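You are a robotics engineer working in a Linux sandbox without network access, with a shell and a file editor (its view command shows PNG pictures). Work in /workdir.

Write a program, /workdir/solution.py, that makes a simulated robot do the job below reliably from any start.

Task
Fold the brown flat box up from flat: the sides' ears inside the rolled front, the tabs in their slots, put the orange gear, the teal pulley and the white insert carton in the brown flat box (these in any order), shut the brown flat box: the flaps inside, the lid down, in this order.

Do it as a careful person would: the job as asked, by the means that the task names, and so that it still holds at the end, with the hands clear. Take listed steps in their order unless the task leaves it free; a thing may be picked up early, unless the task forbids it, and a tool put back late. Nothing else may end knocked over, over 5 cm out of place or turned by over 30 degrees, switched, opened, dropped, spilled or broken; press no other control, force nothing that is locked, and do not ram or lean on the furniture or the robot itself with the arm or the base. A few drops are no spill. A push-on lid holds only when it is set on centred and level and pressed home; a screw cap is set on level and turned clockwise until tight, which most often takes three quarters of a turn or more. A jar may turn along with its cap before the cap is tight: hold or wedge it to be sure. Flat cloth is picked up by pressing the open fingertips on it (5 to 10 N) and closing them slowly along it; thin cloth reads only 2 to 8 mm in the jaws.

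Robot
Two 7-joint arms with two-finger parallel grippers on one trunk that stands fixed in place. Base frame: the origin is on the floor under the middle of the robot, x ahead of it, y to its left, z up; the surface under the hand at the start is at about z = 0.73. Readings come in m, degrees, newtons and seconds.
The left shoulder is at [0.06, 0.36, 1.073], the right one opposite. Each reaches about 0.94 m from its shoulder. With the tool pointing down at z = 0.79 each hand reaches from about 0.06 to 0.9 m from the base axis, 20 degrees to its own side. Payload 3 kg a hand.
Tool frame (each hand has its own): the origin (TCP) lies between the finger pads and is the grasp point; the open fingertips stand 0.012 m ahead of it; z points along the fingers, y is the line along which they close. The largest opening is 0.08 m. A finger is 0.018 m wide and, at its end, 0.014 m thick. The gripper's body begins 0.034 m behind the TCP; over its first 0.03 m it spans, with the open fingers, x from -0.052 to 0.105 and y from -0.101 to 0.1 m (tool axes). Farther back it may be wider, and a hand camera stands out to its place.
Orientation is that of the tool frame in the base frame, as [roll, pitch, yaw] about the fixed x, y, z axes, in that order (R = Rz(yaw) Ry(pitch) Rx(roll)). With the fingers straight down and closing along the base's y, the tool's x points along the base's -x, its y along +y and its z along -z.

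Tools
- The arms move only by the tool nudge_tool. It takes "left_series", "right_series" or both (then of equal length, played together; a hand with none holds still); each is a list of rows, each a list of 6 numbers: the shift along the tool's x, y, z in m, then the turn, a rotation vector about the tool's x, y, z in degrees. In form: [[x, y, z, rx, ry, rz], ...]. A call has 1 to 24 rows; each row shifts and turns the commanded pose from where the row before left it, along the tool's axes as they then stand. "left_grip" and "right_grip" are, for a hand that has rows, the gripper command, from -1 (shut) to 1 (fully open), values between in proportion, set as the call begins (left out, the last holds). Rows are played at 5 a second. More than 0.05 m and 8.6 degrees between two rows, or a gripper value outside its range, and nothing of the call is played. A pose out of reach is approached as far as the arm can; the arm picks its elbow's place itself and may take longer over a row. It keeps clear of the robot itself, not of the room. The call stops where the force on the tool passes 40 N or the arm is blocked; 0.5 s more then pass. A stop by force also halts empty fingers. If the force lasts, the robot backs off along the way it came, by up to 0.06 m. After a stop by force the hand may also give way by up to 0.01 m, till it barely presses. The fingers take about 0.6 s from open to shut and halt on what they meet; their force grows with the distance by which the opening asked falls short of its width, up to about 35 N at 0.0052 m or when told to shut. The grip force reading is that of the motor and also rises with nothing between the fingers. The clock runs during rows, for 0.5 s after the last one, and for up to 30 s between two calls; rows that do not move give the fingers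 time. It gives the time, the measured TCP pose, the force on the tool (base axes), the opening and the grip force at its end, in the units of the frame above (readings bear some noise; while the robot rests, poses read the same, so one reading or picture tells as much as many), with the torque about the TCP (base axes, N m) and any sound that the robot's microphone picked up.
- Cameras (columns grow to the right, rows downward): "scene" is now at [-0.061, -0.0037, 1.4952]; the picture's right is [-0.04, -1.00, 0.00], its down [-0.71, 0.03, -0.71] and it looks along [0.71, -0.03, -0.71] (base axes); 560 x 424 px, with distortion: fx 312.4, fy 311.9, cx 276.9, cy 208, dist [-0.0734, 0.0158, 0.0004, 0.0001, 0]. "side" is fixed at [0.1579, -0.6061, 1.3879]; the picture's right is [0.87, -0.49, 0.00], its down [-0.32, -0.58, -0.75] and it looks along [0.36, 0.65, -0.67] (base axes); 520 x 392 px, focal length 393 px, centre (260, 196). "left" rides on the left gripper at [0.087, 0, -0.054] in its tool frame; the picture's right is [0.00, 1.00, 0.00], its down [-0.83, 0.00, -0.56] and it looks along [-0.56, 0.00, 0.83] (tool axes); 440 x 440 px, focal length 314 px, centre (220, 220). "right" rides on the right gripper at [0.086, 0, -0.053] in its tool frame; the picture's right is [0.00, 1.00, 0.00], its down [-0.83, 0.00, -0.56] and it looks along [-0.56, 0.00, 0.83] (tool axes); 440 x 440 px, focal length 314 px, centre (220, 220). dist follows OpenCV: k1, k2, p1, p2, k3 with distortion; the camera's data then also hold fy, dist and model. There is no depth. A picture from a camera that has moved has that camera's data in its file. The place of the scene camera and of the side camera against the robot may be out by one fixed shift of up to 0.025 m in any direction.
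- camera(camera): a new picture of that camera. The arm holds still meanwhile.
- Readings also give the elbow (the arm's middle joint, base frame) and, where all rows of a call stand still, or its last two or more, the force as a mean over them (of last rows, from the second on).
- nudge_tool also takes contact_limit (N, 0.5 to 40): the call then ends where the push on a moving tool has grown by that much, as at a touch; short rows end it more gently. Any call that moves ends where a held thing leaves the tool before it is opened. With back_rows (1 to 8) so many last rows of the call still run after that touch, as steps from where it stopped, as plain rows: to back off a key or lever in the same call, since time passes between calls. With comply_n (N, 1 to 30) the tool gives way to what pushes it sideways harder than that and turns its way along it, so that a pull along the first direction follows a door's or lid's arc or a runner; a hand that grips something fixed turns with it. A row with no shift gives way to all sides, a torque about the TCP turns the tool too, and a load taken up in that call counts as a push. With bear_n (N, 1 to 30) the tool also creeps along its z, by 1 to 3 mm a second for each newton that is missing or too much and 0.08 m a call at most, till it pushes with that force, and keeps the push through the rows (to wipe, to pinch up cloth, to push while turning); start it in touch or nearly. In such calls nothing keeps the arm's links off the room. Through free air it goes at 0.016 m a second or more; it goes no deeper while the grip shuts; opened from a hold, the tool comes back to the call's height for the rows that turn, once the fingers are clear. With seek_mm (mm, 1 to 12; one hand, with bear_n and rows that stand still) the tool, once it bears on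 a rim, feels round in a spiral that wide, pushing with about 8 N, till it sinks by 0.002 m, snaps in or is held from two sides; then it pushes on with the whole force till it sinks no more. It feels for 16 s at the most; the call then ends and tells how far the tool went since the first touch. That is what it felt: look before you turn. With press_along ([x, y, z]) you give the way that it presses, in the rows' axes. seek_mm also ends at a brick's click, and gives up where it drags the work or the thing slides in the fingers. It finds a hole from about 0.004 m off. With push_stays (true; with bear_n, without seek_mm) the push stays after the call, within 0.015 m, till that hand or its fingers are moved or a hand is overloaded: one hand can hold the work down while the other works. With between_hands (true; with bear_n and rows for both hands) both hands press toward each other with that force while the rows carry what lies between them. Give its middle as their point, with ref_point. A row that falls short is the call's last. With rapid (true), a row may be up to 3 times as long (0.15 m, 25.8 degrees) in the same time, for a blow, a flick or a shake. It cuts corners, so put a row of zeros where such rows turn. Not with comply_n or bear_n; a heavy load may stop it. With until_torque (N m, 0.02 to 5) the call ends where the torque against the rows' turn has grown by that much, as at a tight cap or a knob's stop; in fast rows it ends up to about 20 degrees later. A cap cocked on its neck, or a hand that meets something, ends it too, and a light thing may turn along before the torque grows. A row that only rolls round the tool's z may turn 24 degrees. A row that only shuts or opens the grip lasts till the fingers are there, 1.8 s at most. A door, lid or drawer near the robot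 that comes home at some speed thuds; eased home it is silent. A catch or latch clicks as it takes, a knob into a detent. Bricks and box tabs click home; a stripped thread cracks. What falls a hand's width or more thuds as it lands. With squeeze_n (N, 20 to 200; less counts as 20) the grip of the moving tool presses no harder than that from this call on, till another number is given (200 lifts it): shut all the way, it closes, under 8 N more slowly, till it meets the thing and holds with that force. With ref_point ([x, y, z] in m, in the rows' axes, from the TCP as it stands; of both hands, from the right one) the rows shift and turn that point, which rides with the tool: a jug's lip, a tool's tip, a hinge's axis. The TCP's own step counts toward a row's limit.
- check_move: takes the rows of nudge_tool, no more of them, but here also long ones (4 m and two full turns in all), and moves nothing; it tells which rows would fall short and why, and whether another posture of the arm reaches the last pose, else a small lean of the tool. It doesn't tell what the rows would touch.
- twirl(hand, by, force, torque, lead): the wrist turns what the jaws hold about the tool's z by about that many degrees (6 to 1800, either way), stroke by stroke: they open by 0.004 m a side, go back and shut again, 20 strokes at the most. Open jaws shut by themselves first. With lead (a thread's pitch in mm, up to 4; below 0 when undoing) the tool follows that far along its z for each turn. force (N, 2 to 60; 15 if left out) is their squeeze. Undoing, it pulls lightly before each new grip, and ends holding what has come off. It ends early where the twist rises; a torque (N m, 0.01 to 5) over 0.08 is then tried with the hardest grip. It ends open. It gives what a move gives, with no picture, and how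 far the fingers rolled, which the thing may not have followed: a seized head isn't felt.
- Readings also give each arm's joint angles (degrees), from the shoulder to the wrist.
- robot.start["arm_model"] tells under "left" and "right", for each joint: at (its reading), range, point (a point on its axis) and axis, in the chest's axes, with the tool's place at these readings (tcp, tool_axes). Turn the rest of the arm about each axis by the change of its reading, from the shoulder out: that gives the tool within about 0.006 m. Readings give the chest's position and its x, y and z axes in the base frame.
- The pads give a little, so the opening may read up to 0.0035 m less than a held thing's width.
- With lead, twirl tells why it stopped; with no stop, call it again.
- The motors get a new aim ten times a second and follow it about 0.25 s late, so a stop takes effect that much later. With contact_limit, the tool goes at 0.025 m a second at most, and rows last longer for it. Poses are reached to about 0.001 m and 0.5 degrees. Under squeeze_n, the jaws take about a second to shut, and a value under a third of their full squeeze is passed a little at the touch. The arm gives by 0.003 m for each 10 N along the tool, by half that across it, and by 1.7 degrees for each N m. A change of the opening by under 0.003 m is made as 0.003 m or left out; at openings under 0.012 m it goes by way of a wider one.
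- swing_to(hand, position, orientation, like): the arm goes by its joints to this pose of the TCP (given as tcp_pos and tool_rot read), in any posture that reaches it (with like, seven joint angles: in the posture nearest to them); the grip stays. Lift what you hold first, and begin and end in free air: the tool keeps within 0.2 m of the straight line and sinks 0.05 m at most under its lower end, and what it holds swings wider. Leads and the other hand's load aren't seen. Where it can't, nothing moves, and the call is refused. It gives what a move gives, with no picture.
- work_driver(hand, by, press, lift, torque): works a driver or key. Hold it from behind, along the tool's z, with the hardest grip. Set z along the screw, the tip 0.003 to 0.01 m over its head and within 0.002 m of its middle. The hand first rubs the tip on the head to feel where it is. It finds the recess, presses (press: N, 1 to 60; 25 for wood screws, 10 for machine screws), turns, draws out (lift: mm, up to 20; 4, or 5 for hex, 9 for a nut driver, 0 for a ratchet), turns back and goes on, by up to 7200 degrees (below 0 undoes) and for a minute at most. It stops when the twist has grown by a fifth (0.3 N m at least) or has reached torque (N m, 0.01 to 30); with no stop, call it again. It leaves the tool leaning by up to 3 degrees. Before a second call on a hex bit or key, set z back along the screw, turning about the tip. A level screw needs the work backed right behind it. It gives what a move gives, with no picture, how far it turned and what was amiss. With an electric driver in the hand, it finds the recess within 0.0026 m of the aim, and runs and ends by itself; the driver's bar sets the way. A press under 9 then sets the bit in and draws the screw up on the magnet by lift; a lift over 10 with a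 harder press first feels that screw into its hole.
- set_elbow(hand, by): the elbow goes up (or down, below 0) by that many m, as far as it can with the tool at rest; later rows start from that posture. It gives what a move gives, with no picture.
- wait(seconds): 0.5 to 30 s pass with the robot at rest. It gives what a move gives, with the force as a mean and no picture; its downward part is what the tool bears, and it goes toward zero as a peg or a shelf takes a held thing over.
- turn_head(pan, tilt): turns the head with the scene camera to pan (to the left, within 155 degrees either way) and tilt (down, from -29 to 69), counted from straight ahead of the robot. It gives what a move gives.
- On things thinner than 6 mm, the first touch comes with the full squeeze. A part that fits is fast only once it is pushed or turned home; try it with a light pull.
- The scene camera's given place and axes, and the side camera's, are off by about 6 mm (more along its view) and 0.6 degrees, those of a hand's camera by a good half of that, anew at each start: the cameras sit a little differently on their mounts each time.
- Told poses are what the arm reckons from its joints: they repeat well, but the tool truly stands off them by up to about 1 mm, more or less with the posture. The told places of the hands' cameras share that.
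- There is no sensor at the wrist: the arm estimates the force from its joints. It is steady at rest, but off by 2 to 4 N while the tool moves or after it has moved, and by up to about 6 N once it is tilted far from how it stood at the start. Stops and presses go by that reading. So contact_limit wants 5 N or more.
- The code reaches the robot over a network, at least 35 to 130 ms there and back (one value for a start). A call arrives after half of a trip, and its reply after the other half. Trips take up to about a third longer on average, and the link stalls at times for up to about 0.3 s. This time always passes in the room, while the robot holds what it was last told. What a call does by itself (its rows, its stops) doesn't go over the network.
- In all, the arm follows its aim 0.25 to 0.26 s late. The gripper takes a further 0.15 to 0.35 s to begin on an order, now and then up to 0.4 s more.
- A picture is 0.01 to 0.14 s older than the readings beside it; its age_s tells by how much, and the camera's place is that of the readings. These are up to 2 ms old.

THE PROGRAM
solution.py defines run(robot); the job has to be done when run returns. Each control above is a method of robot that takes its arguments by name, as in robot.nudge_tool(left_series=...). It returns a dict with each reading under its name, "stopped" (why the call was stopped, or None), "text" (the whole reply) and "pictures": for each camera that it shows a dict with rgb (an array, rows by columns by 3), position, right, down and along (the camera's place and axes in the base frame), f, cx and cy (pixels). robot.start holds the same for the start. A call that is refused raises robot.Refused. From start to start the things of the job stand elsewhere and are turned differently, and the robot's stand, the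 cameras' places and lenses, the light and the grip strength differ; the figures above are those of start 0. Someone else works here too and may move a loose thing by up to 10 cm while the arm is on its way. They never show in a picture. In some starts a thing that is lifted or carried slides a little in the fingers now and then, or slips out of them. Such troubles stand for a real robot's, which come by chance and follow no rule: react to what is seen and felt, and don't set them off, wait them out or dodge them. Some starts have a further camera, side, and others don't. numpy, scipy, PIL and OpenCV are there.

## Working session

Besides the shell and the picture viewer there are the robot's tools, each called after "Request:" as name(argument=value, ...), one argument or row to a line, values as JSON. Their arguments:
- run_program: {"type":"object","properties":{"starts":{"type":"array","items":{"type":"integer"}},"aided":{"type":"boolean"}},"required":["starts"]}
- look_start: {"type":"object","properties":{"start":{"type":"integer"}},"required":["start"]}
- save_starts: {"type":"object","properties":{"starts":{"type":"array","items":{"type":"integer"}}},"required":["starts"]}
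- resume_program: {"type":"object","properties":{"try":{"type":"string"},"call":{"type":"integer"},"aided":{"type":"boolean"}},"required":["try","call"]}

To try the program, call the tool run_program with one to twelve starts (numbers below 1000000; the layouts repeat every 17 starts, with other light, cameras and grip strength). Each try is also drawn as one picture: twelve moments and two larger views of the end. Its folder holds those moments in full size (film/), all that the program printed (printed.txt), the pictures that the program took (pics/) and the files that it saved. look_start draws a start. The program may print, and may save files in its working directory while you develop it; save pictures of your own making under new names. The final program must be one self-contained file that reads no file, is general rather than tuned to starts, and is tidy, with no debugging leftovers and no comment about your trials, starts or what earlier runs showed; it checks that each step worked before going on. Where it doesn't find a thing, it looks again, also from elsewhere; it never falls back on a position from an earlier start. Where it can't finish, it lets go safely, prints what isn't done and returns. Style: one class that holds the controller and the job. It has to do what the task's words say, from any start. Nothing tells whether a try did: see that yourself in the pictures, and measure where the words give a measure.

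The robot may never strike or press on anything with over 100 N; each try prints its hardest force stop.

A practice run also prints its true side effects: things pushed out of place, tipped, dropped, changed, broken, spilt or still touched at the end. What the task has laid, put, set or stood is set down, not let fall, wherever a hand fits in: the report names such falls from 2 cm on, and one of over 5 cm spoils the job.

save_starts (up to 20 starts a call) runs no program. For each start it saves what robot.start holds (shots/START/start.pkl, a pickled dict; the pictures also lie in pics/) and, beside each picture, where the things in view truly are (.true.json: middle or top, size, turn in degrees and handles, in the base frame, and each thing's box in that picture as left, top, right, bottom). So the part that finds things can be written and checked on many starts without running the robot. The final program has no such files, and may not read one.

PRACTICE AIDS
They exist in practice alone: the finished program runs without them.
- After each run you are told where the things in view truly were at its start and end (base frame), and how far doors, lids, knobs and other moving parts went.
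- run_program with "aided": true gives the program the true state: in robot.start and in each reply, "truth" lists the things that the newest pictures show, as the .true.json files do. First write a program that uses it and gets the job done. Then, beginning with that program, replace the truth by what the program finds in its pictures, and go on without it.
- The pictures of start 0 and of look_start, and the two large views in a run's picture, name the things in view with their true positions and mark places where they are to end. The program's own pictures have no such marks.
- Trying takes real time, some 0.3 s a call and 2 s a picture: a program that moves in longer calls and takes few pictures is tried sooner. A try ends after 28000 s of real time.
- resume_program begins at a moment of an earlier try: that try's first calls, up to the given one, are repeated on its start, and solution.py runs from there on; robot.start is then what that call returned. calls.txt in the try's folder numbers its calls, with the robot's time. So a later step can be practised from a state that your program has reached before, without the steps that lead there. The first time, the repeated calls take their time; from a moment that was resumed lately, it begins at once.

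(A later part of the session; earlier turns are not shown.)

```bash
cd /workdir && cat src/e_look.py src/f_fold.py
```

```text
    def peer(self, hand, point, yaw, height, slant=24):
        """Take a picture with a hand camera that sees a point of the table so far off the vertical."""
        ahead = np.array([cos(yaw), sin(yaw)])
        place = point + ahead * (87 - (height + 66) * sin(slant) / cos(slant))
        pose = self.tool_pose(np.r_[place, self.table + height], yaw)
        inward = np.r_[np.array([60, 360 * SIGN[hand]]) - place, 0, 0, 0, 0]
        while self.slack(hand, pose) < 20:
            pose += 0.01 * inward
        self.reach(hand, pose)
        self.call('wait', seconds=0.5)
        return self.picture(hand)

    def peer_at_box(self, hand, u, v, yaw, height):
        return self.peer(hand, self.box[:2] + flat_turn(self.box[2]) @ (u, v), yaw + self.box[2], height)

    def look(self, hand, u, v, yaw, height=160, unsure=()):
        self.follow(self.peer_at_box(hand, u, v, yaw, height), unsure)

    def follow(self, view, unsure=()):
        """Renew the box's place from a hand camera's view, and seek the angles of the panels just worked on."""
        before, angles, fits = self.box, self.angle, []
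        for sizes in ((0,), (8, 4)):
            self.box, self.angle = before, dict(angles)
            for size in sizes:
                self.best_angles(view, unsure)
                self.climb(view, size)
            fits.append((self.fit([view])[0], self.box, self.angle))
            if fits[-1][0] > 0.8:
                break
        seen, self.box, self.angle = max(fits, key=lambda fit: fit[0])
        if seen < 0.55 or self.held and np.linalg.norm((self.box - before) * (1, 1, 2)) > 20:
            self.box, self.angle = before, angles
            raise RuntimeError('the box is not seen where it should be')

    def find_box(self):
        """Find the box with the head camera, both hands out of the way."""
        for hand in OTHER:
            self.park(hand)
        if not self.edge:
            self.find_table_edge(self.picture('scene'))
        for _ in range(2):
            view = self.picture('scene')
            if self.search(view) > 0.45:
                return view
            self.call('turn_head', pan=-10, tilt=50)
        raise RuntimeError('the box is not found')

    def feel_table(self):
        """Touch the base to learn the height of the table."""
        self.reach(RIGHT, self.on_box(0, 0, 25, 90), gap=0)
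        if self.move(RIGHT, self.on_box(0, 0, -20, 90), step=2, contact_limit=6):
            raise RuntimeError('the table is not felt')
        self.table += self.tip(RIGHT)[2] - CARD
        self.rise(RIGHT)

    def calibrate(self):
        """Learn how the cameras sit on their mounts from several views of the flat blank."""
        self.find_box()
        self.feel_table()
        views = []
        for hand, places in ((RIGHT, ((60, -70, 150), (-110, 10, 260), (-270, 100, 120))),
                             (LEFT, ((-60, 70, 150), (0, -10, 260), (140, -100, 120)))):
            for v, yaw, height in places:
                views.append(self.peer_at_box(hand, 0, v, yaw - self.box[2], height))
                self.climb(views[-1], 16)
            self.park(hand)
        self.fit(views, (LEFT, RIGHT))
        box, scene = self.box, self.find_box()
        self.mount['scene'][:3] += scene['axes'].T @ np.r_[box[:2] - self.box[:2], 0]
        self.box = box
        seen = self.fit(views + [scene], (LEFT, RIGHT, 'scene'))
        self.find_table_edge(scene)
        self.sure_table = self.box[1] + np.array([-300, 190]) * cos(self.box[2])
        return sorted(seen[:-1])[1] > 0.7

    def find_things(self, names):
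        """Look for the named things from above: first where they should be, then all over the table."""
        missing = set(names)
        places = [(LEFT, 640, self.sure_table[1] + 40), (LEFT, 740, 150), (LEFT, 540, 230), (LEFT, 540, -30),
                  (RIGHT, 780, -150), (RIGHT, 560, -250), (RIGHT, 700, -480)]
        for hand, x, y in places:
            if not missing:
                break
            if self.measured(OTHER[hand])[1] * SIGN[hand] > -390:
                self.park(OTHER[hand])
            view = self.peer(hand, np.array([x, y]), 0, 330, 28)
            for name in sorted(missing):
                place, contrast = self.spot(view, name)
                if contrast > 0.115:
                    self.things[name] = place
                    self.sure_table[1] = max(self.sure_table[1], place[1] + 20)
                    missing.remove(name)
        return not missing

    # --------------------------------------------------------------- folding

    @staticmethod
    def crease(panel, along):
        """A point on a panel's crease, the way out from it, and the panel's width."""
        _, point, out, outline, _ = PANELS[panel]
        out = np.array(out, float)
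        return point + along * np.abs(out[::-1]), out, ((np.array(outline) - point) @ out).max()

    def pad_grip(self, hand, out, gap):
        """Yaw, lean and offset that bring the pad of the outer finger to a free edge, clear of the other arm."""
        away = np.array([0, SIGN[hand] * abs(out[0])])
        return -90 * away[1], 225 / (gap + FINGER) * out + 22 * away, gap / 2 * out + FLANK * away

    def lift(self, hand, crease, out, width, gap=80, tops=(32, 60), least_push=5.5):
        """Prise up the free edge of a flat panel with the pad of the outer finger while the other hand holds.

        Friction alone carries the edge, so the pad pushes in farther each time that it slips off.
        """
        yaw, lean, offset = self.pad_grip(hand, out, gap)

        def pad(distance, z):
            return self.on_box(*(crease + out * distance), z, yaw, lean, offset)

        def stroke(push, top, brace=0):
            nonlocal crease
            self.move(hand, pad(width - 2.5, floor), step=3)
            crease = crease + out * ((self.tip(hand, offset)[:2] - crease) @ out - width)
            if brace:
                self.press(OTHER[hand], -brace * out)
            radius = width - push
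            self.move(hand, pad(radius, floor), step=1)
            self.move(hand, *[pad(radius * cos(a), floor + radius * sin(a)) for a in np.linspace(0, top, 25)[1:]])
            borne = self.force(hand)[:2] @ out
            self.move(hand, pad(width + 9, radius * sin(top)), step=10, free=True)
            return borne > 5

        self.reach(hand, pad(width + 6, 9), gap)
        self.move(hand, pad(width + 6, -2), step=4)
        floor = self.tip(hand, offset)[2]
        if floor < -1.2:
            floor = 0.7
            self.move(hand, pad(width + 6, floor))
        for push in np.arange(least_push, 10.1, 1.5):
            caught = stroke(push, tops[0], max(1.5 + push, 7))
            self.move(hand, pad(width + 9, floor + 3), step=10, free=True)
            if caught:
                stroke(min(push, 5.5), tops[1])
                break

    @staticmethod
    def push_point(width, angle, lowest):
        """Distance from the crease and height of a fingertip that holds a panel at this angle from outside."""
        if angle <= 90:
            return width * cos(angle) + 1.5 * sin(angle) - 1, max(width * sin(angle) - 1.5 * cos(angle) - 8.5, lowest)
        return (width - 10) * cos(angle) + 1.5 * sin(angle) - 1, 1.5 + (width - 10) * sin(angle) - 1.5 * cos(angle)

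    def pushing(self, hand, panel, along, angles):
        """Poses in which the pad of the outer finger holds a side or wing at these angles (0: just clear of it)."""
        crease, out, width = self.crease(panel, along)
        places = [self.push_point(width, angle, 4) if angle else (width + 9, 4) for angle in angles]
        return [self.on_box(*(crease + out * distance), z, *self.pad_grip(hand, out, 80)) for distance, z in places]

    def push_up(self, hand, panel, along, top):
        path = self.pushing(hand, panel, along, [0, *np.linspace(15, top, int(top / 9))])
        if np.linalg.norm(self.aim[hand] - path[0]) > 45:
            self.reach(hand, path[0], 80)
        self.move(hand, *path)
        self.angle[panel] = 0.625 * top - 8
        self.loose.add(panel)

    def fold(self, hand, panel, along, top):
        """Push a raised side or wing over beyond upright and keep it there until the crease has set."""
        self.push_up(hand, panel, along, top)
        self.call('wait', seconds=8)
        self.move(hand, *self.pushing(hand, panel, along, np.linspace(top - 5, top / 2 - 10, 9)), free=True)

    def raise_panel(self, hand, panel, along, view, least=18, **options):
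        """Raise a panel a little unless it is seen raised already.  True if it stays up."""
        self.look(hand, 0, view, -90 * SIGN[hand], unsure=[panel] * (panel in self.loose))
        if self.angle[panel] < least:
            self.lift(hand, *self.crease(panel, along), **options)
            self.angle[panel] = 28
            self.look(hand, 0, view, -90 * SIGN[hand], unsure=[panel])
        return self.angle[panel] >= least

    def raise_side(self, side, hand, shift=0, **options):
        self.hold(OTHER[hand], shift, -22 * SIGN[hand], 30)
        return self.raise_panel(hand, side + ' side', 40 * SIGN[hand], 100 * SIGN[hand], **options)

    def lift_side(self, side):
        return self.angle[side + ' side'] >= 18 or self.raise_side(side, RIGHT)

    def fold_side(self, side):
        panel = side + ' side'
        if not self.lift_side(side):
            return False
        self.hold_front()
        self.fold(RIGHT, panel, 12, 145)
        self.look(RIGHT, 0, -20, 90, unsure=[panel])
        return self.angle[panel] > 72

    def hold_front(self):
        if self.held != (LEFT, 0, 172):
            self.reach(RIGHT, self.on_box(0, -150, 80, 90))
            self.hold(LEFT, 0, 172, 15)
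            self.look(RIGHT, 0, -20, 90)

    def hold_lid(self):
        if self.held != (RIGHT, 0, -185):
            self.hold(RIGHT, 0, -185, 15)
            self.look(LEFT, 0, 60, -90)

    def fold_ear(self, side, end):
        """Take an ear between the fingers and swing it round its upright crease."""
        s, t = (1 if side == 'far' else -1), (1 if end == 'front' else -1)
        hand = LEFT if end == 'front' else RIGHT
        if end == 'front':
            self.hold_lid()
        else:
            self.hold_front()

        def grip(a):
            return self.on_box(s * (87.5 - 40 * sin(a)), t * (83.2 + 40 * cos(a)), 30, s * t * (a - 90))

        self.reach(hand, self.on_box(s * 95, t * 123, 30, -s * t * 90), 50)
        self.move(hand, grip(0))
        self.jaws(hand, 0, squeeze_n=20)
        gripped = 1 < self.opening(hand) < 6
        if gripped:
            self.move(hand, *[grip(a) for a in np.linspace(0, 148, 20)[1:]])
            self.call('wait', seconds=7)
            self.move(hand, *[grip(a) for a in np.linspace(148, 86, 9)[1:]])
            self.angle[f'{side} {end} ear'] = 86
        self.jaws(hand, 24)
        self.rise(hand)
        return gripped

    def lift_front(self):
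        """Prise up the free edge of the front, then swing the whole front up by it.  True if it stays well up."""
        def pad(a, out=0):
            return self.on_box(0, HALF + 100 * cos(a) + out, 2 + 80 * sin(a), 0, (0, 4 + a / 7), (0, 25))

        def edge_height():
            return 54.4 * sin(self.angle['front']) + 52.5 * sin(self.angle['front'] + self.angle['inner wall'])

        chain = ('front', 'inner wall')
        if self.angle['front'] >= 20:
            return True
        self.reach(LEFT, self.on_box(0, 150, 160, -20))
        self.hold(RIGHT, 0, -92, 0, across=False)
        self.look(LEFT, 0, 130, -20, unsure=[panel for panel in chain if panel in self.loose])
        if edge_height() < 10:
            self.lift(LEFT, np.array([0, 141]), np.array([0, 1]), 52.5)
            self.angle['inner wall'] = 22
            self.look(LEFT, 0, 130, -20, unsure=['inner wall'])
        if edge_height() < 10:
            return False
        first = np.interp(edge_height(), (20, 75), (0, 43))
        self.reach(LEFT, pad(first, 16), 50, 110)
        self.move(LEFT, *[pad(a) for a in np.linspace(first, 88, 24)])
        self.call('wait', seconds=6)
        self.move(LEFT, pad(88, 50), self.raised(pad(88, 100), 105), step=10, free=True)
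        self.angle.update({'front': 30, 'inner wall': 36})
        self.look(LEFT, 0, 130, -20, unsure=chain)
        return self.angle['front'] >= 20

    def roll_front(self):
        """Roll the front over the ears with the back of one finger, then pinch it until the tabs click."""
        def pad(v, z, gap, lean=0):
            return self.on_box(0, v, z, 0, (0, lean), (0, -gap / 2))

        if not self.lift_front():
            return False
        self.hold_lid()
        self.reach(LEFT, pad(210, 30, 0, 10), 0, 120)
        self.move(LEFT, pad(192, 36, 0, 10), pad(174, 54, 0, 10), pad(139, 72, 0, 10), pad(127, 72, 0, 15), step=6)
        self.angle.update(dict.fromkeys(('front', 'rim', 'inner wall'), 50))
        self.jaws(LEFT, 52)
        self.move(LEFT, *[pad(v, z, 52, 15) for v, z in ((70, 74), (55, 70), (42, 63))], step=4)
        self.move(LEFT, *[pad(v, z, 52, 15) for v, z in ((47, 63), (50, 63), (50, 57), (50.5, 51), (53, 40))], step=2)
        for a, lean in ((35, 12), (50, 8), (62, 4)):
            v, z = 80.1 - 33 * cos(a) - 1.5 * sin(a), 54 - 33 * sin(a) + 1.5 * cos(a)
            self.insist(LEFT, pad(v, z, 91 - v, lean), gap=91 - v, step=3)
        if not self.seat_tabs():
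            return False
        self.stage = 'lid'
        self.loose.clear()
        self.angle.update({'front': 90, 'rim': 84, 'inner wall': 96, 'near side': 90, 'far side': 90,
                           'near front ear': 90, 'far front ear': 90})
        self.look(LEFT, 0, 40, -90, 200)
        return True

    def seat_tabs(self):
        """Draw the inner wall upright with one finger and bear on the rim with the palm until both tabs click."""
        def go(v, z, **options):
            self.insist(LEFT, self.on_box(0, v, z, 0), step=2, **options)

        self.clicks, wall = 0, 83
        go(wall, 20, gap=20)
        for pull in (11, 10, 12, 9, 13):
            go(wall, 14, gap=14)
            self.jaws(LEFT, 0)
            wall = self.tip(LEFT)[1]
            go(wall, 15, gap=22)
            go(wall + pull, 15)
            go(wall + pull, 5)
            go(wall + pull, -2)
            if self.clicks < 2:
                go(wall + pull - 2, -2)
                go(wall + pull + 1, -2)
            if self.clicks >= 2:
                break
        go(wall + 4, 15)
        self.jaws(LEFT, 30 if self.clicks >= 2 else 80)
        return self.clicks >= 2

    # -------------------------------------------------------- moving the box

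    def room(self, boxes, strips):
        """Distance from the strips to the nearest thing on the table, for many places of the box."""
        room = np.full(boxes.shape[:-1], 999.0)
        for name, place in self.things.items():
            x, y, c, s = place[0] - boxes[..., 0], place[1] - boxes[..., 1], cos(boxes[..., 2]), sin(boxes[..., 2])
            u, v = np.abs(c * x + s * y), c * y - s * x
            for half, low, high in strips:
                apart = np.hypot(np.maximum(u - half, 0), np.maximum(np.maximum(low - v, v - high), 0))
                room = np.minimum(room, apart - RADIUS[name])
        return room

    def drag_path(self, targets, count):
        """Places on the way to each target: the box draws away first and turns later."""
        share = np.linspace(0, 1, count + 1)[1:, None, None]
        return self.box + (targets - self.box) * share ** np.array([1, 0.7, 1.5])

    def best_place(self):
        """Where the box should lie for the present stage, or None if it may stay."""
        needs = STAGES[self.stage]
        boxes = np.array([self.box] + list(itertools.product(range(500, 721, 5), range(-300, 41, 5), (-4, 0, 4, 8))))

        def point(u, v):
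            return boxes[:, :2] + np.einsum('ijn,j->ni', flat_turn(boxes[:, 2]), (u, v))

        def lack(have, want):
            return np.maximum(want - have, 0)

        cost = 0.01 * np.linalg.norm(boxes - self.box, axis=1) + 0.2 * np.abs(boxes[:, 2]) + lack(8, abs(boxes[:, 2]))
        cost[0] -= 4
        for hand, u, v, lean in needs['reach']:
            poses = np.c_[point(u, v + TIP * sin(lean)), np.tile([self.table + 20, 0], (len(boxes), 1)),
                          point(0, lean) - point(0, 0)]
            slack = self.slack(hand, poses)
            cost += 0.1 * lack(slack, 35) + 0.3 * lack(slack, 25) + 2 * lack(slack, 12)
        room = self.room(boxes, needs['covers'] + needs['uses'])
        cost += 0.15 * lack(room, 35) + lack(room, 12)
        cost[1:] += lack(self.room(self.drag_path(boxes[1:], 6), needs['covers']).min(0), 10)
        for v in (HALF, -215):
            inside = point(-HALF, v)[:, 0] - self.edge
            cost += 0.03 * lack(inside, 80) + lack(inside, 20)
        cost += lack(point(0, -215)[:, 1], self.sure_table[0]) + lack(self.sure_table[1], point(0, 100)[:, 1])
        return boxes[cost.argmin()] if cost.argmin() else None

    def place_box(self):
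        """Drag the box by its near wall to where both arms can work on it.  True if it lies there."""
        target = self.best_place()
        if target is None:
            return True
        hand = LEFT if self.stage == 'tray' and self.box[2] < 5 else RIGHT

        def grip(box, z=0):
            z += 20 if self.stage == 'tray' else 28
            return self.on_box(-HALF, 32 * SIGN[hand], z, -90 * SIGN[hand], (0, 15 * SIGN[hand]), box=box)

        if self.angle['near side'] < 70:
            if not self.raise_side('near', hand, 22, least_push=4):
                return False
            self.push_up(hand, 'near side', 40 * SIGN[hand], 90)
            for pose, gap in zip(np.linspace(self.aim[hand], grip(self.box), 4)[1:], (54, 28, 8)):
                self.move(hand, pose, gap=gap)
        else:
            self.park(OTHER[hand])
            self.look(hand, 0, 0, -90 * SIGN[hand])
            self.reach(hand, grip(self.box), 30)
        self.jaws(hand, 0)
        if not 1 < self.opening(hand) < 6:
            raise RuntimeError('the near wall is not between the fingers')
        self.park(OTHER[hand])
        self.move(hand, *[grip(box, 1) for box in self.drag_path(target[None], 20)[:, 0]], grip(target), step=12)
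        self.box = target
        self.jaws(hand, 80 if self.angle['near side'] < 70 else 30)
        self.look(hand, 0, 0, -90 * SIGN[hand], 220, unsure=['near side'] if self.stage == 'tray' else [])
        self.park(hand)
        return np.linalg.norm((self.box - target) * (1, 1, 3)) < 30
```

```bash
cd /workdir && cat src/h_shut.py src/z_job.py && cat runs/085_start220/log.txt | cut -c1-200 | sed -n '/^22 /,$p' | head -90
```

```text
    # -------------------------------------------------------------- shutting

    def fold_wing(self, side):
        panel = side + ' wing'
        self.hold(LEFT, 0, -155, 18, 60)
        if not self.raise_panel(RIGHT, panel, -216, -260):
            return False
        self.fold(RIGHT, panel, -245, 158)
        self.look(RIGHT, 0, -260, 90, unsure=[panel])
        return self.angle[panel] > 84

    def fold_flap(self):
        """Bend the front flap only so far that it will still press on the front wall from inside."""
        crease, _, width = self.crease('flap', 0)

        def flank(distance, z):
            return self.on_box(0, crease[1] - distance, z, 90, (0, -10), (0, FLANK))

        def push(a):
            return flank(*self.push_point(width, a, 7))

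        self.reach(RIGHT, self.on_box(0, -330, 100, 90))
        self.hold(LEFT, 0, -185, 22, 60)
        if not self.raise_panel(RIGHT, 'flap', 0, -300, least=12, gap=40, tops=(28, 48), least_push=7):
            return False
        self.reach(RIGHT, flank(width + 9, 8), 50)
        self.move(RIGHT, *[push(a) for a in np.linspace(15, 100, 14)])
        self.call('wait', seconds=8)
        self.move(RIGHT, *[push(a) for a in np.linspace(95, 35, 7)], free=True)
        self.angle['flap'] = 59
        self.look(RIGHT, 0, -300, 90, unsure=['flap'])
        return self.angle['flap'] > 48

    def pin(self, v=83, z=51):
        """Pose of the left hand, lying low, with the edge of its fingertips on the rolled front."""
        return self.on_box(0, v, z, -90, (0, 55), (0, FLANK))

    def hold_rim(self):
        if self.held != (LEFT, 0, 83):
            self.reach(LEFT, self.pin(110, 100), 60, 100)
            self.look(RIGHT, 0, -150, 90, 240)
            self.move(LEFT, self.pin(z=62), free=True)
            self.rest_force = self.force(LEFT)
            self.move(LEFT, self.pin(), step=3)
            self.press(LEFT, down=14)
            self.held = (LEFT, 0, 83)

    @staticmethod
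    def lid_point(back, slope, along, off=0.0):
        """v and z of a point so far along the lid and off its outer face, given the slopes of back and lid."""
        return (-HALF - 51.3 * cos(back) - along * cos(slope) - off * sin(slope),
                1.5 + 51.3 * sin(back) + along * sin(slope) - off * cos(slope))

    def raise_lid(self):
        """Lift the lid by its flap until the creases keep it off the table."""
        def grip(slope, out=20):
            flap = 65 + 0.85 * slope
            v, z = self.lid_point(0.7 * slope, slope, 163)
            return self.on_box(0, v - out * cos(flap), z + out * sin(flap), 0, (0, flap - 90))

        self.hold_rim()
        self.reach(RIGHT, grip(0, 80), 30)
        self.move(RIGHT, grip(0))
        self.jaws(RIGHT, 0, squeeze_n=20)
        gripped = 1 < self.opening(RIGHT) < 6
        if gripped:
            self.move(RIGHT, *[grip(slope) for slope in np.linspace(0, 80, 20)[1:]])
            self.call('wait', seconds=6)
            self.move(RIGHT, *[grip(slope) for slope in np.linspace(80, 40, 8)[1:]])
            self.angle.update(back=22, lid=8)
        self.jaws(RIGHT, 30)
        self.move(RIGHT, grip(40 * gripped, 70), free=True)
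        return gripped

    def shut_lid(self):
        """Swing the lid over with the right hand while the left one steers the flap in behind the front."""
        def sweep(slope, along=None, yaw=90):
            along = along or np.interp(slope, (15, 35, 110, 136), (156, 143, 138, 100))
            lean = np.interp(slope, (15, 30, 70), (-45, -56, -40))
            off = 1.5 + FLANK * abs(sin(slope - lean))
            return self.on_box(0, *self.lid_point(min(0.75 * slope, 90), slope, along, off), yaw, (0, lean))

        def lower(slope):
            lean = np.interp(slope, (156, 186), (-38, -8))
            off = 1.5 + FINGER * max(sin(slope - lean), 0)
            along = np.interp(slope, (140, 156), (69, 77))
            return self.on_box(0, *self.lid_point(90, slope, along, off), 0, (0, lean), (0, 40))

        def check_lid():
            if np.linalg.norm((self.measured(RIGHT) - self.aim[RIGHT])[:3]) > 5:
                raise RuntimeError('the lid is stuck')

        def flank(v, z):
            return self.on_box(0, v, z, -90, (0, 40), (0, -FLANK))

        def steer(slope, bend):
            v, z = self.lid_point(90, slope, 163)
            flap, out = slope + bend, min(25, z - 68)
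            return flank(v - out * cos(flap) - 1.5 * sin(flap), z + out * sin(flap) - 1.5 * cos(flap))

        self.hold_rim()
        self.move(RIGHT, self.on_box(0, -370, 200, 45, (0, -10)), self.on_box(0, -370, 110, 90, (0, -45)),
                  self.on_box(0, -345, 50, 90, (0, -45)), sweep(15), gap=0)
        self.move(RIGHT, *[sweep(slope) for slope in np.linspace(15, 132, 24)[1:]])
        self.angle.update(back=50, lid=25)
        self.move(RIGHT, sweep(138, 70), sweep(138, 70, 0), step=10)
        self.move(RIGHT, lower(140), gap=80, step=8)
        self.move(RIGHT, *[lower(slope) for slope in (142, 144, 146, 148)])
        check_lid()
        self.held = None
        self.move_both(self.pin(z=60), lower(150), 3)
        self.move_both(self.pin(140, 78), lower(156), 4)
        check_lid()
        self.move(LEFT, flank(135, 135), steer(156, 35))
        self.move(LEFT, *[steer(156, bend) for bend in (45, 55, 65, 75, 85, 95, 104)], step=4)
        for slope in (160, 163, 166, 169):
            self.move_both(steer(slope, 104), lower(slope), 4)
        self.move(LEFT, flank(90, 72), flank(140, 120), free=True)
        self.move(RIGHT, lower(174), lower(178), lower(181), step=2)
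        self.call('wait', seconds=8)
        self.rise(RIGHT, 260)
        return self.lid_is_down()

    def lid_is_down(self):
        self.park(LEFT)
        self.angle.update(back=88, lid=92, flap=85)
        self.loose.clear()
        self.look(RIGHT, 0, -10, 0, 260, unsure=['lid'])
        return self.angle['lid'] > 87

    # ------------------------------------------------------------------- job

    def let_go(self):
        """Free the fingers and back the hands away from the work and from each other."""
        for hand in sorted(OTHER, key=lambda hand: -self.aim[hand][2]):
            with contextlib.suppress(RuntimeError):
                self.jaws(hand, max(self.opening(hand) + 10, 24))
            with contextlib.suppress(RuntimeError):
                self.rise(hand)
            with contextlib.suppress(RuntimeError):
                self.move(hand, self.aim[hand] + (-20, 80 * SIGN[hand], 50, 0, 0, 0), free=True)

    def recover(self):
        """Let go, find the box again and bring it back within reach."""
        self.let_go()
        self.find_box()
        self.place_box()

    def steps(self):
        yield 'the cameras calibrated', self.calibrate
        yield 'the three things found', partial(self.find_things, RADIUS)
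        yield 'the blank brought within reach', self.place_box
        for side in ('near', 'far'):
            yield f'the {side} side raised', partial(self.lift_side, side)
        for side in ('far', 'near'):
            yield f'the {side} side folded up', partial(self.fold_side, side)
        for end, side in itertools.product(('back', 'front'), ('far', 'near')):
            yield f'the {side} {end} ear folded in', partial(self.fold_ear, side, end)
        yield 'the front raised', self.lift_front
        yield 'the front rolled over and its tabs in their slots', self.roll_front
        yield 'the things found again', partial(self.find_things, RADIUS)
        yield 'the tray brought within reach', self.place_box
        for name in RADIUS:
            yield f'the {name} put in', partial(self.pack, name)
        yield 'the box placed for shutting', self.place_box
        for side in ('near', 'far'):
            yield f'the {side} flap bent', partial(self.fold_wing, side)
        yield 'the front flap bent', self.fold_flap
        yield 'the lid raised', self.raise_lid
        yield 'the flaps inside and the lid down', self.shut_lid

    def attempt(self, step):
        troubled = False
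        for _ in range(6):
            try:
                if troubled:
                    self.recover()
                if step():
                    return True
                troubled = False
            except (RuntimeError, self.robot.Refused) as trouble:
                print('Trouble:', trouble)
                troubled = True
        return False

    def work(self):
        goals, steps = zip(*self.steps())
        for done, step in enumerate(steps):
            if not self.attempt(step):
                self.let_go()
                print('Not done:', '; '.join(goals[done:]))
                break
        for hand in OTHER:
            with contextlib.suppress(RuntimeError):
                self.park(hand)


def run(robot):
    BoxPacker(robot).work()
22 the lid raised call 463 t 802
    . 464 l [  -4 -147  100] [ 0 -3 -1] g60.1/0 [ 0 -2  0] t0 nbe=86 fbe=85 nw=92 fw=92 FL=59 ns=90 fs=89 RI=79 iw=100
    . 466 l [  0 105 108] [-1 -5  0] g60.1/0 [ 0 -2  0] t0 FR=90 nfe=90 ffe=90
    . 468 l [ -1 105 108] [ 0 -5  0] g60.1/0 [ 0 -2  0] t0 
    . 470 l [ -1 105 108] [ 0 -5 -1] g60.1/0 [ 0 -2  0] t0 
   look 472 r 0.96 [566.7 -89.    0.1] err [-1.3  1.   0.1] RI 84/79 iw 96/100
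    . 473 l [ 0 77 69] [ 0 -4 -1] g60.1/0 [ 1 -1  0] t0 
    . 475 l [ 0 78 62] [ 1 -4  9] g60.2/0 [ 1 -1  0] t0 
    . 477 l [ 0 78 62] [-3 -3 12] g60.2/0 [ 1 -1  0] t0 
    . 479 l [ 0 78 62] [ 0 -4 14] g60.2/0 [ 1 -1  0] t0 
    . 481 r [  -1 -335   81] [-2  0  0] g30.0/0 [ 1 -1  0] t0  H [-1 -3 14] [ 0.4 78.  61.8]
    . 483 r [   0 -335   75] [-2  0  2] g30.0/0 [ 1 -1  0] t0  H [-1 -3 14] [ 0.4 78.  61.8]
    . 485 r [   0 -309   19] [-2  0  2] g30.0/0 [ 1 -1  0] t0  H [ 0 -4 14] [ 0.4 78.  61.8]
    . 487 r [   0 -310   20] [-2  0  2] g2.9/23 [ 1 -1  0] t0 FL=65 H [ 0 -4 14] [ 0.4 78.1 61.8]
23 the flaps inside and the lid down call 493 t 836
    . 494 r [   1 -290   43] [-3  1  0] g0.0/18 [ 1 -1  0] t0 FL=59 LI=2 H [ 1 -4 12] [ 0.5 78.3 61.8]
    . 497 r [  0 -36 101] [-1  2  3] g0.0/18 [1 0 0] t0 LI=47 BA=90 nbe=90 H [ 1 -2 12] [ 0.5 78.4 61.8]
    . 499 r [  0 -67  75] [-2  3  2] g79.7/0 [1 0 0] t0 fbe=90 H [ 0 -2 13] [ 0.5 78.4 61.8]
    . 501 r [  0 -57  69] [-1 -1  1] g79.3/0 [1 0 0] t0 LI=56 H [ 0 -2 12] [ 0.5 78.4 61.8]
    . 503 l [ 0 78 67] [ 0 -4 -2] g60.1/0 r [  0 -55  67] [-2 -1  2] g79.6/0 [1 2 0] t0 
    . 505 l [ -1 135  85] [-1 -4 -1] g60.1/0 r [  1 -48  61] [-2 -1  3] g79.6/0 [1 8 0] t0 LI=62
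    . 507 l [  0  94 110] [ 0 -2 -2] g60.1/0 r [  1 -48  61] [-2  0  2] g79.6/1 [1 9 0] t0 FL=65
    . 509 l [-1 76 88] [ 2  0 -1] g60.1/0 r [  1 -49  61] [-2 -2  1] g80.0/1 [1 8 0] t0 FL=111 BA=88 LI=65
    . 511 l [-1 78 78] [ 1 -1  0] g60.1/0 r [  1 -48  59] [-1 -1  3] g79.4/0 [2 8 0] t0 LI=70
    . 513 l [ 0 80 70] [ 0 -1 -1] g60.1/0 r [  1 -48  56] [-1 -2  3] g79.4/0 [2 8 0] t0 FL=109 BA=86 LI=75
    . 515 l [-1 80 62] [ 0 -1  0] g60.1/0 r [  1 -48  55] [-1 -2  2] g79.6/0 [1 7 0] t0 LI=78
    . 517 l [ 0 83 62] [-1  0  0] g60.1/0 r [  1 -49  52] [-1 -1  3] g79.6/0 [2 5 0] t0 FL=102 LI=81
    . 519 l [ -2 147 114] [ 2 -5 -3] g60.1/0 r [  0 -48  52] [-1  1  2] g79.6/0 [2 6 0] t0 FL=92
    . 521 l [ -1 147 114] [ 0 -3 -2] g60.1/0 r [  0 -49  44] [0 0 3] g79.4/0 [2 7 0] t0 BA=88 LI=93
    . 523 l [ -1 147 114] [ 0 -2 -2] g60.1/0 r [  0 -49  44] [1 0 2] g79.3/0 [2 7 0] t0 
    . 525 l [ -1 147 114] [ 0 -3 -2] g60.1/0 [2 7 0] t0 FL=87
   look 530 r 0.94 [567.7 -81.9   0.2] err [-1.3  0.1  0.2] LI 90/93 RI 84/79 iw 96/100
   shut 92.9
END 533 t 908 err [-1.3  0.1  0.2] LI 90/93 nw 91/92 ns 90/89 RI 84/79 nbe 86/89 BA 88/88 nfe 90/90 FL 85/87 iw 96/100 FR 90/90 fw 93/92
```

```bash
cd /workdir && cat dev/dbg.py; sed -n '484,500p' runs/085_start220/calls.txt | cut -c1-200; ls runs/085_start220 | head -50
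```

```text
# ---- debug wrapper (not part of the final program)
import pickle, traceback
np.set_printoptions(precision=1, suppress=True, linewidth=250)
LOG = open('log.txt', 'w', buffering=1)
JOINTS = open('joints.txt', 'w', buffering=1)
def log(*a): print(*a, file=LOG)
print_ = print
NAMES = {'back wall':'back','lid':'lid','right back ear':'near back ear','left back ear':'far back ear','right front ear':'near front ear','left front ear':'far front ear','right side':'near side','left side':'far side',
         'right lid wing':'near wing','left lid wing':'far wing','lid flap':'flap','front wall':'front','wall top':'rim','inner wall':'inner wall'}
def short(n): return ''.join(w[0] for w in n.split()) if ' ' in n else n[:2].upper()
class Dbg(BoxPacker):
    def __init__(s, robot):
        s.n = RESUME[1] if RESUME else 0; s.T = {}; s.peak = 0
        super().__init__(robot)
    def call(s, control, **kw):
        s.n += 1; super().call(control, **kw)
        print(s.n, s.k, [s.reply['left_joint angles'], s.reply['right_joint angles']], file=JOINTS)
        if s.reply.get('heard'): log('   heard', s.n, s.reply['heard'])
        if s.reply['stopped'] and 'as was asked' not in s.reply['stopped']: log('   STOP', s.n, s.reply['stopped'][:110], s.tip(LEFT), s.force(LEFT), s.tip(RIGHT), s.force(RIGHT))
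        if s.k in WATCH and control in ('nudge_tool', 'wait') and any(s.aim[h][2] < 860 and (not s.held or s.held[0] != h) for h in OTHER): s.trace()
        for k in s.reply:
            if 'out of reach' in k: log('   SHORT', s.n, k[:5], s.reply[k])
    def picture(s, camera):
        s.n += 1; out = s.robot.camera(camera=camera)
        s.T = {t['name'].replace('brown flat box ', ''): t for t in out.get('truth', [])}
        pickle.dump((s.state(), s.reply_small()), open('see_%03d_%s.pkl' % (s.n, camera), 'wb'))
        return s.prepare(camera, out['pictures'][camera])
    def reply_small(s): return {k: v for k, v in s.reply.items() if k not in ('pictures', 'truth', 'text', 'arm_model')}
    def state(s): return {k: v for k, v in s.__dict__.items() if k not in ('robot', 'reply', 'T')}
    def truth(s, all=False):
        t = s.T.get('brown flat box'); out = ''
        if t: out = 'err %s ' % (s.box - [t['centre'][0] * 1000, t['centre'][1] * 1000, t['yaw'] % 360 - 180])
        A = {NAMES[n]: t['now'] for n, t in s.T.items() if n in NAMES}
        return out + ' '.join('%s %.0f/%.0f' % (short(n), s.angle[n], a) for n, a in A.items() if abs(a - s.angle[n]) > (0.9 if all else 3.5) or n in s.new)
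    new = (); k = 0; qs = []
    def spot(s, view, name, *a, **k):
        p, c = super().spot(view, name, *a, **k); t = s.T.get(name)
        if c > 0.08 or t: log('   spot', s.n, name[:4], p, '%.2f' % c, t and p[:2] - 1000 * np.array(t['centre'][:2]), t and (t['yaw'], t['tilt'], t['foot_top_z'][0]))
        return p, c
    def best_grasp(s, *a):
        g = super().best_grasp(*a); log('   grasp', s.n, a[0], a[2], np.array(g)); return g
    def fit(s, views, cameras=()):
        q = super().fit(views, cameras); s.q = q; s.qs += [round(q[0], 2)]; return q
    def follow(s, view, unsure=()):
        s.new = unsure; s.qs = []
        try: super().follow(view, unsure)
        finally: log('   look', s.n, view['camera'][0], *s.qs, s.box, s.truth())
    def lift(s, *a, **k):
        n = s.n; super().lift(*a, **k); log('   lift', s.n - n, 'calls')
    def st(s, *t):
        s.picture('scene'); s.new = (); log('   st', s.n, *t, s.tip(LEFT), s.force(LEFT), s.tip(RIGHT), s.force(RIGHT), s.truth())
    last = {}
    def trace(s):
        s.n += 1; T = {t['name'].replace('brown flat box ', ''): t for t in s.robot.camera(camera='scene').get('truth', [])}
        A = {NAMES[n]: t['now'] for n, t in T.items() if n in NAMES}; t = T.get('brown flat box')
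        ch = ' '.join('%s=%.0f' % (short(n), a) for n, a in A.items() if abs(a - s.last.get(n, 0)) > 1.5)
        s.last = {**s.last, **{n: a for n, a in A.items() if abs(a - s.last.get(n, 0)) > 1.5}}
        b = t and '%s t%s' % (np.round(np.r_[flat_turn(s.box[2]).T @ (1000 * np.array(t['centre'][:2]) - s.box[:2]), t['yaw'] % 360 - 180 - s.box[2]]).astype(int), t['tilt'])
        H = [h for h in OTHER if s.aim[h][2] < 950 and (not s.held or s.held[0] != h)]
        log('    .', s.n - 1, *['%s %s %s g%.1f/%.0f' % (h[0], s.tip(h).round().astype(int), s.force(h).round().astype(int), s.opening(h), s.reply[h + '_grip_force']) for h in H if s.tip(h)[2] < 115 and (abs(s.tip(h)[1]) < 150 or s.k != 12)], b, ch, *(['H', s.force(s.held[0]).round().astype(int), s.tip(s.held[0])] if s.held else []))
    def play(s, paths, **o):
        n = len(next(iter(paths.values())))
        if not SPLIT or s.k not in WATCH or n < 20: return super().play(paths, **o)
        return all(super(Dbg, s).play({h: p[i:i + SPLIT] for h, p in paths.items()}, **o) for i in range(0, n, SPLIT))
    def swing(s, hand, pose, like):
        t, f = s.reply['time'], s.force(OTHER[hand]); ok = super().swing(hand, pose, like); s.swings = getattr(s, 'swings', 0) + 1
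        if VERBOSE or not ok or np.abs(s.reply[hand + '_joint angles'] - np.array(like)).max() > 12: log('   swing', s.n, hand[0], ok, np.array(like), s.reply[hand + '_joint angles'], '%.1fs' % (s.reply['time'] - t), s.measured(hand) - pose, f, s.force(OTHER[hand]))
        return ok
    def best_place(s):
        t = super().best_place(); log('   plan', s.box, '->', t, 'edge', s.edge); return t
    def calibrate(s):
        ok = super().calibrate(); log('   cal', np.array(s.q) * 100, 'table %.1f' % s.table, s.truth()); return ok
    def press(s, hand, *a, **k):
        super().press(hand, *a, **k)
        if VERBOSE: log('   press', s.n, s.tip(hand), s.force(hand) - s.rest_force)
    def work(s):
        skip = 0
        if RESUME:
            aim = s.aim; s.__dict__.update(pickle.loads(bytes.fromhex(RESUME[2]))); skip = RESUME[0]; s.arm_model = s.arm_model or ARM; s.grey = {k: np.r_[g, 4.6][:3].astype(np.float32) for k, g in s.grey.items()}
        for k, (goal, step) in enumerate(s.steps()):
            if k < skip: continue
            if k >= STOP: break
            s.k = k
            pickle.dump(s.state(), open('state_%02d.pkl' % k, 'wb'))
            log(k, goal, 'call', s.n, 't %.0f' % s.reply['time'])
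            def wrapped():
                try: ok = step()
                except RuntimeError as e: log('   TROUBLE', s.n, str(e)[:80]); raise
                if not ok: log('   FAILED', s.n)
                return ok
            if ONCE:
                try: ok = wrapped()
                except RuntimeError: ok = False
            else: ok = s.attempt(wrapped)
            if not ok: log('GIVE UP'); break
        if k == 23 and ok:
            s.picture('scene'); log('   shut', s.T['lid']['now'] if 'lid' in s.T else None); s.call('wait', seconds=20)
        s.picture('scene'); s.new = PANELS; log('END', s.n, 't %.0f' % s.reply['time'], s.truth())
def run(robot):
    try: Dbg(robot).work()
    except Exception: log(traceback.format_exc()[-900:])
484 817.5 s camera
485 818.5 s nudge_tool
486 818.6 s camera
487 820.2 s nudge_tool
488 820.4 s camera
489 824.8 s nudge_tool
490 831.4 s wait
491 833.4 s nudge_tool
492 834.5 s nudge_tool
493 835.7 s nudge_tool
494 840.7 s nudge_tool
495 840.8 s camera
496 846.0 s nudge_tool
497 849.8 s nudge_tool
498 849.9 s camera
499 851.9 s nudge_tool
500 851.9 s camera
calls.txt
film
film.png
joints.txt
log.txt
pics
printed.txt
see_007_scene.pkl
see_008_scene.pkl
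see_015_right.pkl
see_018_right.pkl
see_023_right.pkl
see_027_left.pkl
see_032_left.pkl
see_035_left.pkl
see_039_scene.pkl
see_042_left.pkl
see_051_right.pkl
see_069_right.pkl
see_072_right.pkl
see_090_right.pkl
see_102_right.pkl
see_111_right.pkl
see_120_right.pkl
see_147_left.pkl
see_178_left.pkl
see_196_left.pkl
see_200_left.pkl
see_216_left.pkl
see_224_left.pkl
see_233_left.pkl
see_261_left.pkl
see_266_left.pkl
see_272_right.pkl
see_282_right.pkl
see_288_left.pkl
see_299_left.pkl
see_303_left.pkl
see_318_left.pkl
see_322_left.pkl
see_337_left.pkl
see_341_left.pkl
see_356_left.pkl
see_365_right.pkl
see_383_right.pkl
see_392_right.pkl
see_395_right.pkl
see_414_right.pkl
see_423_right.pkl
see_435_right.pkl
```

```bash
cd /workdir && cat src/c_sight.py
```

```text
    # ---------------------------------------------------------------- seeing

    def picture(self, camera):
        """A new picture with its camera's data, how card-like each pixel is, and which pixels the robot hides."""
        shot = self.robot.camera(camera=camera)['pictures'][camera]
        return self.prepare(camera, shot)

    def prepare(self, camera, shot):
        view = dict(shot, camera=camera, position=1000 * np.array(shot['position']),
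                    axes=Rotation.from_matrix(np.array([shot['right'], shot['down'], shot['along']]).T).as_matrix())
        colour = np.log(cv2.GaussianBlur(np.asarray(shot['rgb'], np.float32), (0, 0), 0.7) + 8)
        clear = view['clear'] = np.ones(colour.shape[:2], np.uint8)
        if camera != 'scene':
            clear[300:] = 0
        blocks = [block for hand in OTHER if hand != camera for block in self.arm_blocks(hand)]
        blocks += [self.table_points((self.edge - 200, self.edge + 8), (y, y + 100)).reshape(-1, 3)
                   for y in range(-900, 500, 100)]
        eye, axes = self.camera_pose(view)
        for corners in blocks:
            points = np.linspace(corners[:, None], corners, 12).reshape(-1, 3)
            ahead = points[(points - eye) @ axes[:, 2] > 10]
            if len(ahead):
                self.fill(clear, self.project(view, ahead), 0)
        tint = np.dstack([colour[..., 0] - colour[..., 2], colour[..., 0] - colour[..., 1], colour.mean(-1)])
        top = self.project(view, self.table_points(range(400, 951, 6), range(-600, 251, 6)))
        bare = self.sample(tint, top)[self.sample(clear & ~self.render(view), top) > 0]
        if len(bare) > 100:
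            self.grey[camera] = np.median(bare[bare[:, 0] < np.percentile(bare[:, 0], 25) + 0.1], 0)
        view['tint'] = tint - self.grey[camera]
        view['light'] = view['tint'][..., 2].copy()
        shadow = np.interp(view['light'], (-2, -1.4, -1, -0.7), (1.04, 0.34, 0.08, 0))     # lit by the card alone
        view['brown'] = view['tint'][..., 0] - shadow.astype(np.float32)
        view['card'] = np.clip((view['brown'] - 0.06) / 0.2, 0, 1)
        view['evidence'] = (2 * view['card'] - 1) * clear
        return view

    def table_points(self, xs, ys, height=0):
        return np.stack(np.meshgrid(xs, ys, self.table + height, indexing='ij'), -1)[:, :, 0]

    def find_table_edge(self, view):
        """The near edge is where the wooden rim gives way to the grey top."""
        xs = np.arange(280, 600, 2)
        tint = self.sample(view['tint'][..., 0], self.project(view, self.table_points(xs, range(-450, 101, 5))))
        self.edge = xs[3 + np.median(tint[:-6] - tint[6:], 1).argmax()]

    def arm_blocks(self, hand):
        """Corners of convex blocks that cover the fingers, the hand and the forearm."""
        def block(*ranges):
            return np.array(list(itertools.product(*ranges)), float)

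        pose, spread = self.measured(hand), self.opening(hand) / 2 + 18
        fingers = np.r_[block((-12, 12), (-spread, spread), (15,)),
                        block((-15, 15), (-spread - 12, spread + 12), (-34,))]
        local = [fingers, block((-34, 34), (-104, 104), (-32, -110)), block((-55, 110), (-35, 35), (-40, -110)),
                 block((-55, 55), (-55, 55), (-100, -270))]
        blocks = [pose[:3] + corners @ tool_axes(pose).T for corners in local]
        ends = np.array([pose[:3] - 207 * tool_axes(pose)[:, 2], 1000 * np.array(self.reply[hand + '_elbow'])])
        return blocks + [(ends[:, None] + block((-60, 60), (-60, 60), (-60, 60))).reshape(-1, 3)]

    def camera_pose(self, view):
        mount = self.mount[view['camera']]
        return view['position'] + view['axes'] @ mount[:3], view['axes'] @ turn(mount[3:])

    def project(self, view, points):
        position, axes = self.camera_pose(view)
        local = (points - position) @ axes
        depth = np.maximum(local[..., 2], 10)
        x, y = local[..., 0] / depth, local[..., 1] / depth
        if 'dist' in view:
            k1, k2, p1, p2, k3 = view['dist']
            r = np.minimum(x * x + y * y, 2.0)
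            gain = 1 + r * (k1 + r * (k2 + r * k3))
            x, y = x * gain + 2 * p1 * x * y + p2 * (r + 2 * x * x), y * gain + 2 * p2 * x * y + p1 * (r + 2 * y * y)
        return np.stack([view['cx'] + view['f'] * x, view['cy'] + view.get('fy', view['f']) * y], -1) - 0.5

    @staticmethod
    def fill(image, pixels, value):
        cv2.fillConvexPoly(image, cv2.convexHull(np.round(8 * pixels).astype(np.int32)), value, shift=3)

    @staticmethod
    def sample(image, pixels):
        pixels = pixels.astype(np.float32)
        return cv2.remap(image, pixels[..., 0], pixels[..., 1], cv2.INTER_LINEAR)

    def shapes(self):
        """The box as it is believed to stand: (panel, corners, is card) for each panel and each disc facing up."""
        frames = {None: (turn([0, 0, self.box[2]]), np.r_[self.box[:2], self.table])}
        ring = 12.05 * np.c_[cos(np.arange(0, 360, 22.5)), sin(np.arange(0, 360, 22.5))]
        shapes = []
        for name, (parent, crease, out, outline, disc) in PANELS.items():
            axes, origin = frames[parent]
            pivot = np.r_[crease, CARD / 2]
            folded = axes @ turn([out[1] * self.angle[name], -out[0] * self.angle[name], 0])
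            origin = origin + axes @ pivot - folded @ pivot
            frames[name] = folded, origin
            face = origin + np.asarray(outline) @ folded[:, :2].T
            shapes.append((name, np.concatenate([face, face + CARD * folded[:, 2]]), True))
            if disc:
                shapes.append((name, origin + (disc + ring) @ folded[:, :2].T + CARD * folded[:, 2], False))
        return shapes

    def render(self, view):
        """Mask of the pixels where card is expected."""
        mask = np.zeros_like(view['clear'])
        eye = self.camera_pose(view)[0]
        shapes = self.shapes()
        level = {name: corners[:, 2].mean() for name, corners, card in shapes if card}
        for name, corners, card in sorted(shapes, key=lambda shape: level[shape[0]]):
            normal = np.cross(corners[4] - corners[0], corners[7] - corners[4])
            if card or (normal[2] > 0.7 * np.linalg.norm(normal) and normal @ (eye - corners[0]) > 0):
                self.fill(mask, self.project(view, corners), int(card))
        return mask

    def agreement(self, view):
        mask = self.render(view)
        return cv2.mean(view['evidence'], mask)[0] * cv2.countNonZero(mask)

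    def best_box(self, view, candidates):
        def merit(box):
            self.box = box
            return self.agreement(view)

        self.box = max((np.array(box, float) for box in candidates), key=merit)

    def climb(self, view, size):
        """Shift and turn the model in ever smaller steps while it covers the card better."""
        steps = np.r_[np.zeros((1, 3)), np.diag([1, 1, 0.3]), -np.diag([1, 1, 0.3]), [[0, 1, 0.3], [0, -1, -0.3]],
                      [[1, 0, 0.3], [-1, 0, -0.3], [1, 0, -0.3], [-1, 0, 0.3]]]
        while size > 1.5:
            before = self.box
            self.best_box(view, before + size * steps)
            if np.array_equal(before, self.box):
                size /= 2

    def best_angles(self, view, panels):
        """Try all angles of the given panels, favouring those near the expected ones."""
        def merit(angles):
            self.angle.update(zip(panels, map(float, angles)))
            return self.agreement(view) - 0.5 * np.abs(angles - expected).sum()

        expected = np.array([self.angle[panel] for panel in panels])
        merit(max(itertools.product(range(0, 125, 4), repeat=len(panels)), key=merit))
        self.loose.update(panels)

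    def find_edges(self, view, span):
        """Match points on the model's outline with the nearest card edge in the picture.

        Gives for each point its two corners, its place between them, the outward normal, the pixel of the
        edge, and whether an edge was found.
        """
        shapes = self.shapes()
        corners = np.concatenate([shape[1] for shape in shapes])
        pixels = self.project(view, corners)
        marks, first = [], 0
        for _, shape, card in shapes:
            hull = first + cv2.convexHull(pixels[first:first + len(shape)].astype(np.float32), None, not card, False)
            for a, b in zip(hull.ravel(), np.roll(hull.ravel(), -1)):
                count = min(int(np.linalg.norm(pixels[b] - pixels[a]) / 7 + 0.65), 80)
                marks += [(a, b, (k + 0.5) / count, card) for k in range(count)]
            first += len(shape)
        a, b, share, outline = (np.array(column) for column in zip(*marks))
        point = self.project(view, corners[a] + share[:, None] * (corners[b] - corners[a]))
        normal = (pixels[b] - pixels[a]) @ [[0, -1], [1, 0]]
        normal /= np.linalg.norm(normal, axis=1, keepdims=True)

        def across(image, offsets):
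            return self.sample(image, point[:, None] + normal[:, None] * np.array(offsets)[:, None])

        visible = ((across(self.render(view), (-2.5, 0, 2.0, 3.5))[:, [0, 2, 3]] == (1, 0, 0)).all(1)
                   & across(view['clear'], (-5, 5)).all(1))
        offsets = np.arange(-span - 2, span + 2.1, 0.5)
        dark = 2 * across(view['light'], offsets)
        coarse = np.where(outline[:, None], across(view['card'], offsets), dark)
        fine = np.where(outline[:, None], across(view['brown'], offsets), np.exp(dark / 2))
        drop = np.minimum(coarse[:, :-8] - coarse[:, 8:], 1.2)
        best = (drop - 0.3 * np.abs(offsets[4:-4]) / span).argmax(1)
        slope = np.take_along_axis(np.maximum(-np.diff(fine), 0), best[:, None] + np.arange(8), 1) ** 2 + 1e-9
        shift = offsets[best] + slope @ np.arange(0.25, 4, 0.5) / slope.sum(1)
        found = drop[np.arange(len(best)), best] > 0.4
        return [column[visible] for column in (a, b, share, normal, point + shift[:, None] * normal, found)]

    def fit(self, views, cameras=()):
        """Refine the box's place, its folded angles and the mounts of the named cameras.

        Gives for each view the share of the expected outline that was seen where the model has it.
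        """
        loose = sorted(self.loose)
        start = np.concatenate([self.box, [self.angle[name] for name in loose]] + [np.zeros(6) for _ in cameras])
        spread = np.concatenate([[10, 10, 4], np.full(len(loose), 2.0)]
                                + [np.repeat([15, 0.6] if camera == 'scene' else [4, 0.4], 3) for camera in cameras])

        def errors(values, matches):
            self.box = values[:3].copy()
            self.angle.update(zip(loose, values[3:]))
            self.mount.update(zip(cameras, values[3 + len(loose):].reshape(-1, 6).copy()))
            corners = np.concatenate([shape[1] for shape in self.shapes()])
            return [np.where(found, ((self.project(view, corners[a] + share[:, None] * (corners[b] - corners[a]))
                                      - edge) * normal).sum(1), 9)
                    for view, (a, b, share, normal, edge, found) in zip(views, matches)]

        values = np.concatenate([start[:3 + len(loose)]] + [self.mount[camera] for camera in cameras])
        for span in (12, 8, 4, 3) if cameras else (7, 3):
            matches = [self.find_edges(view, span) for view in views]
            values = least_squares(lambda x: np.concatenate(errors(x, matches) + [(x - start) / spread]), values,
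                                   x_scale=spread, loss='cauchy', f_scale=span / 4, max_nfev=12, ftol=1e-4).x
            misses = errors(values, matches)
        return [(np.abs(miss) < 1.6).sum() / max(len(miss), 40) for miss in misses]

    def search(self, view):
        """Find the box anywhere in front of the robot."""
        self.best_box(view, itertools.product(range(450, 801, 50), range(-350, 151, 50), range(-60, 61, 20)))
        self.climb(view, 32)
        return self.fit([view])[0]
```

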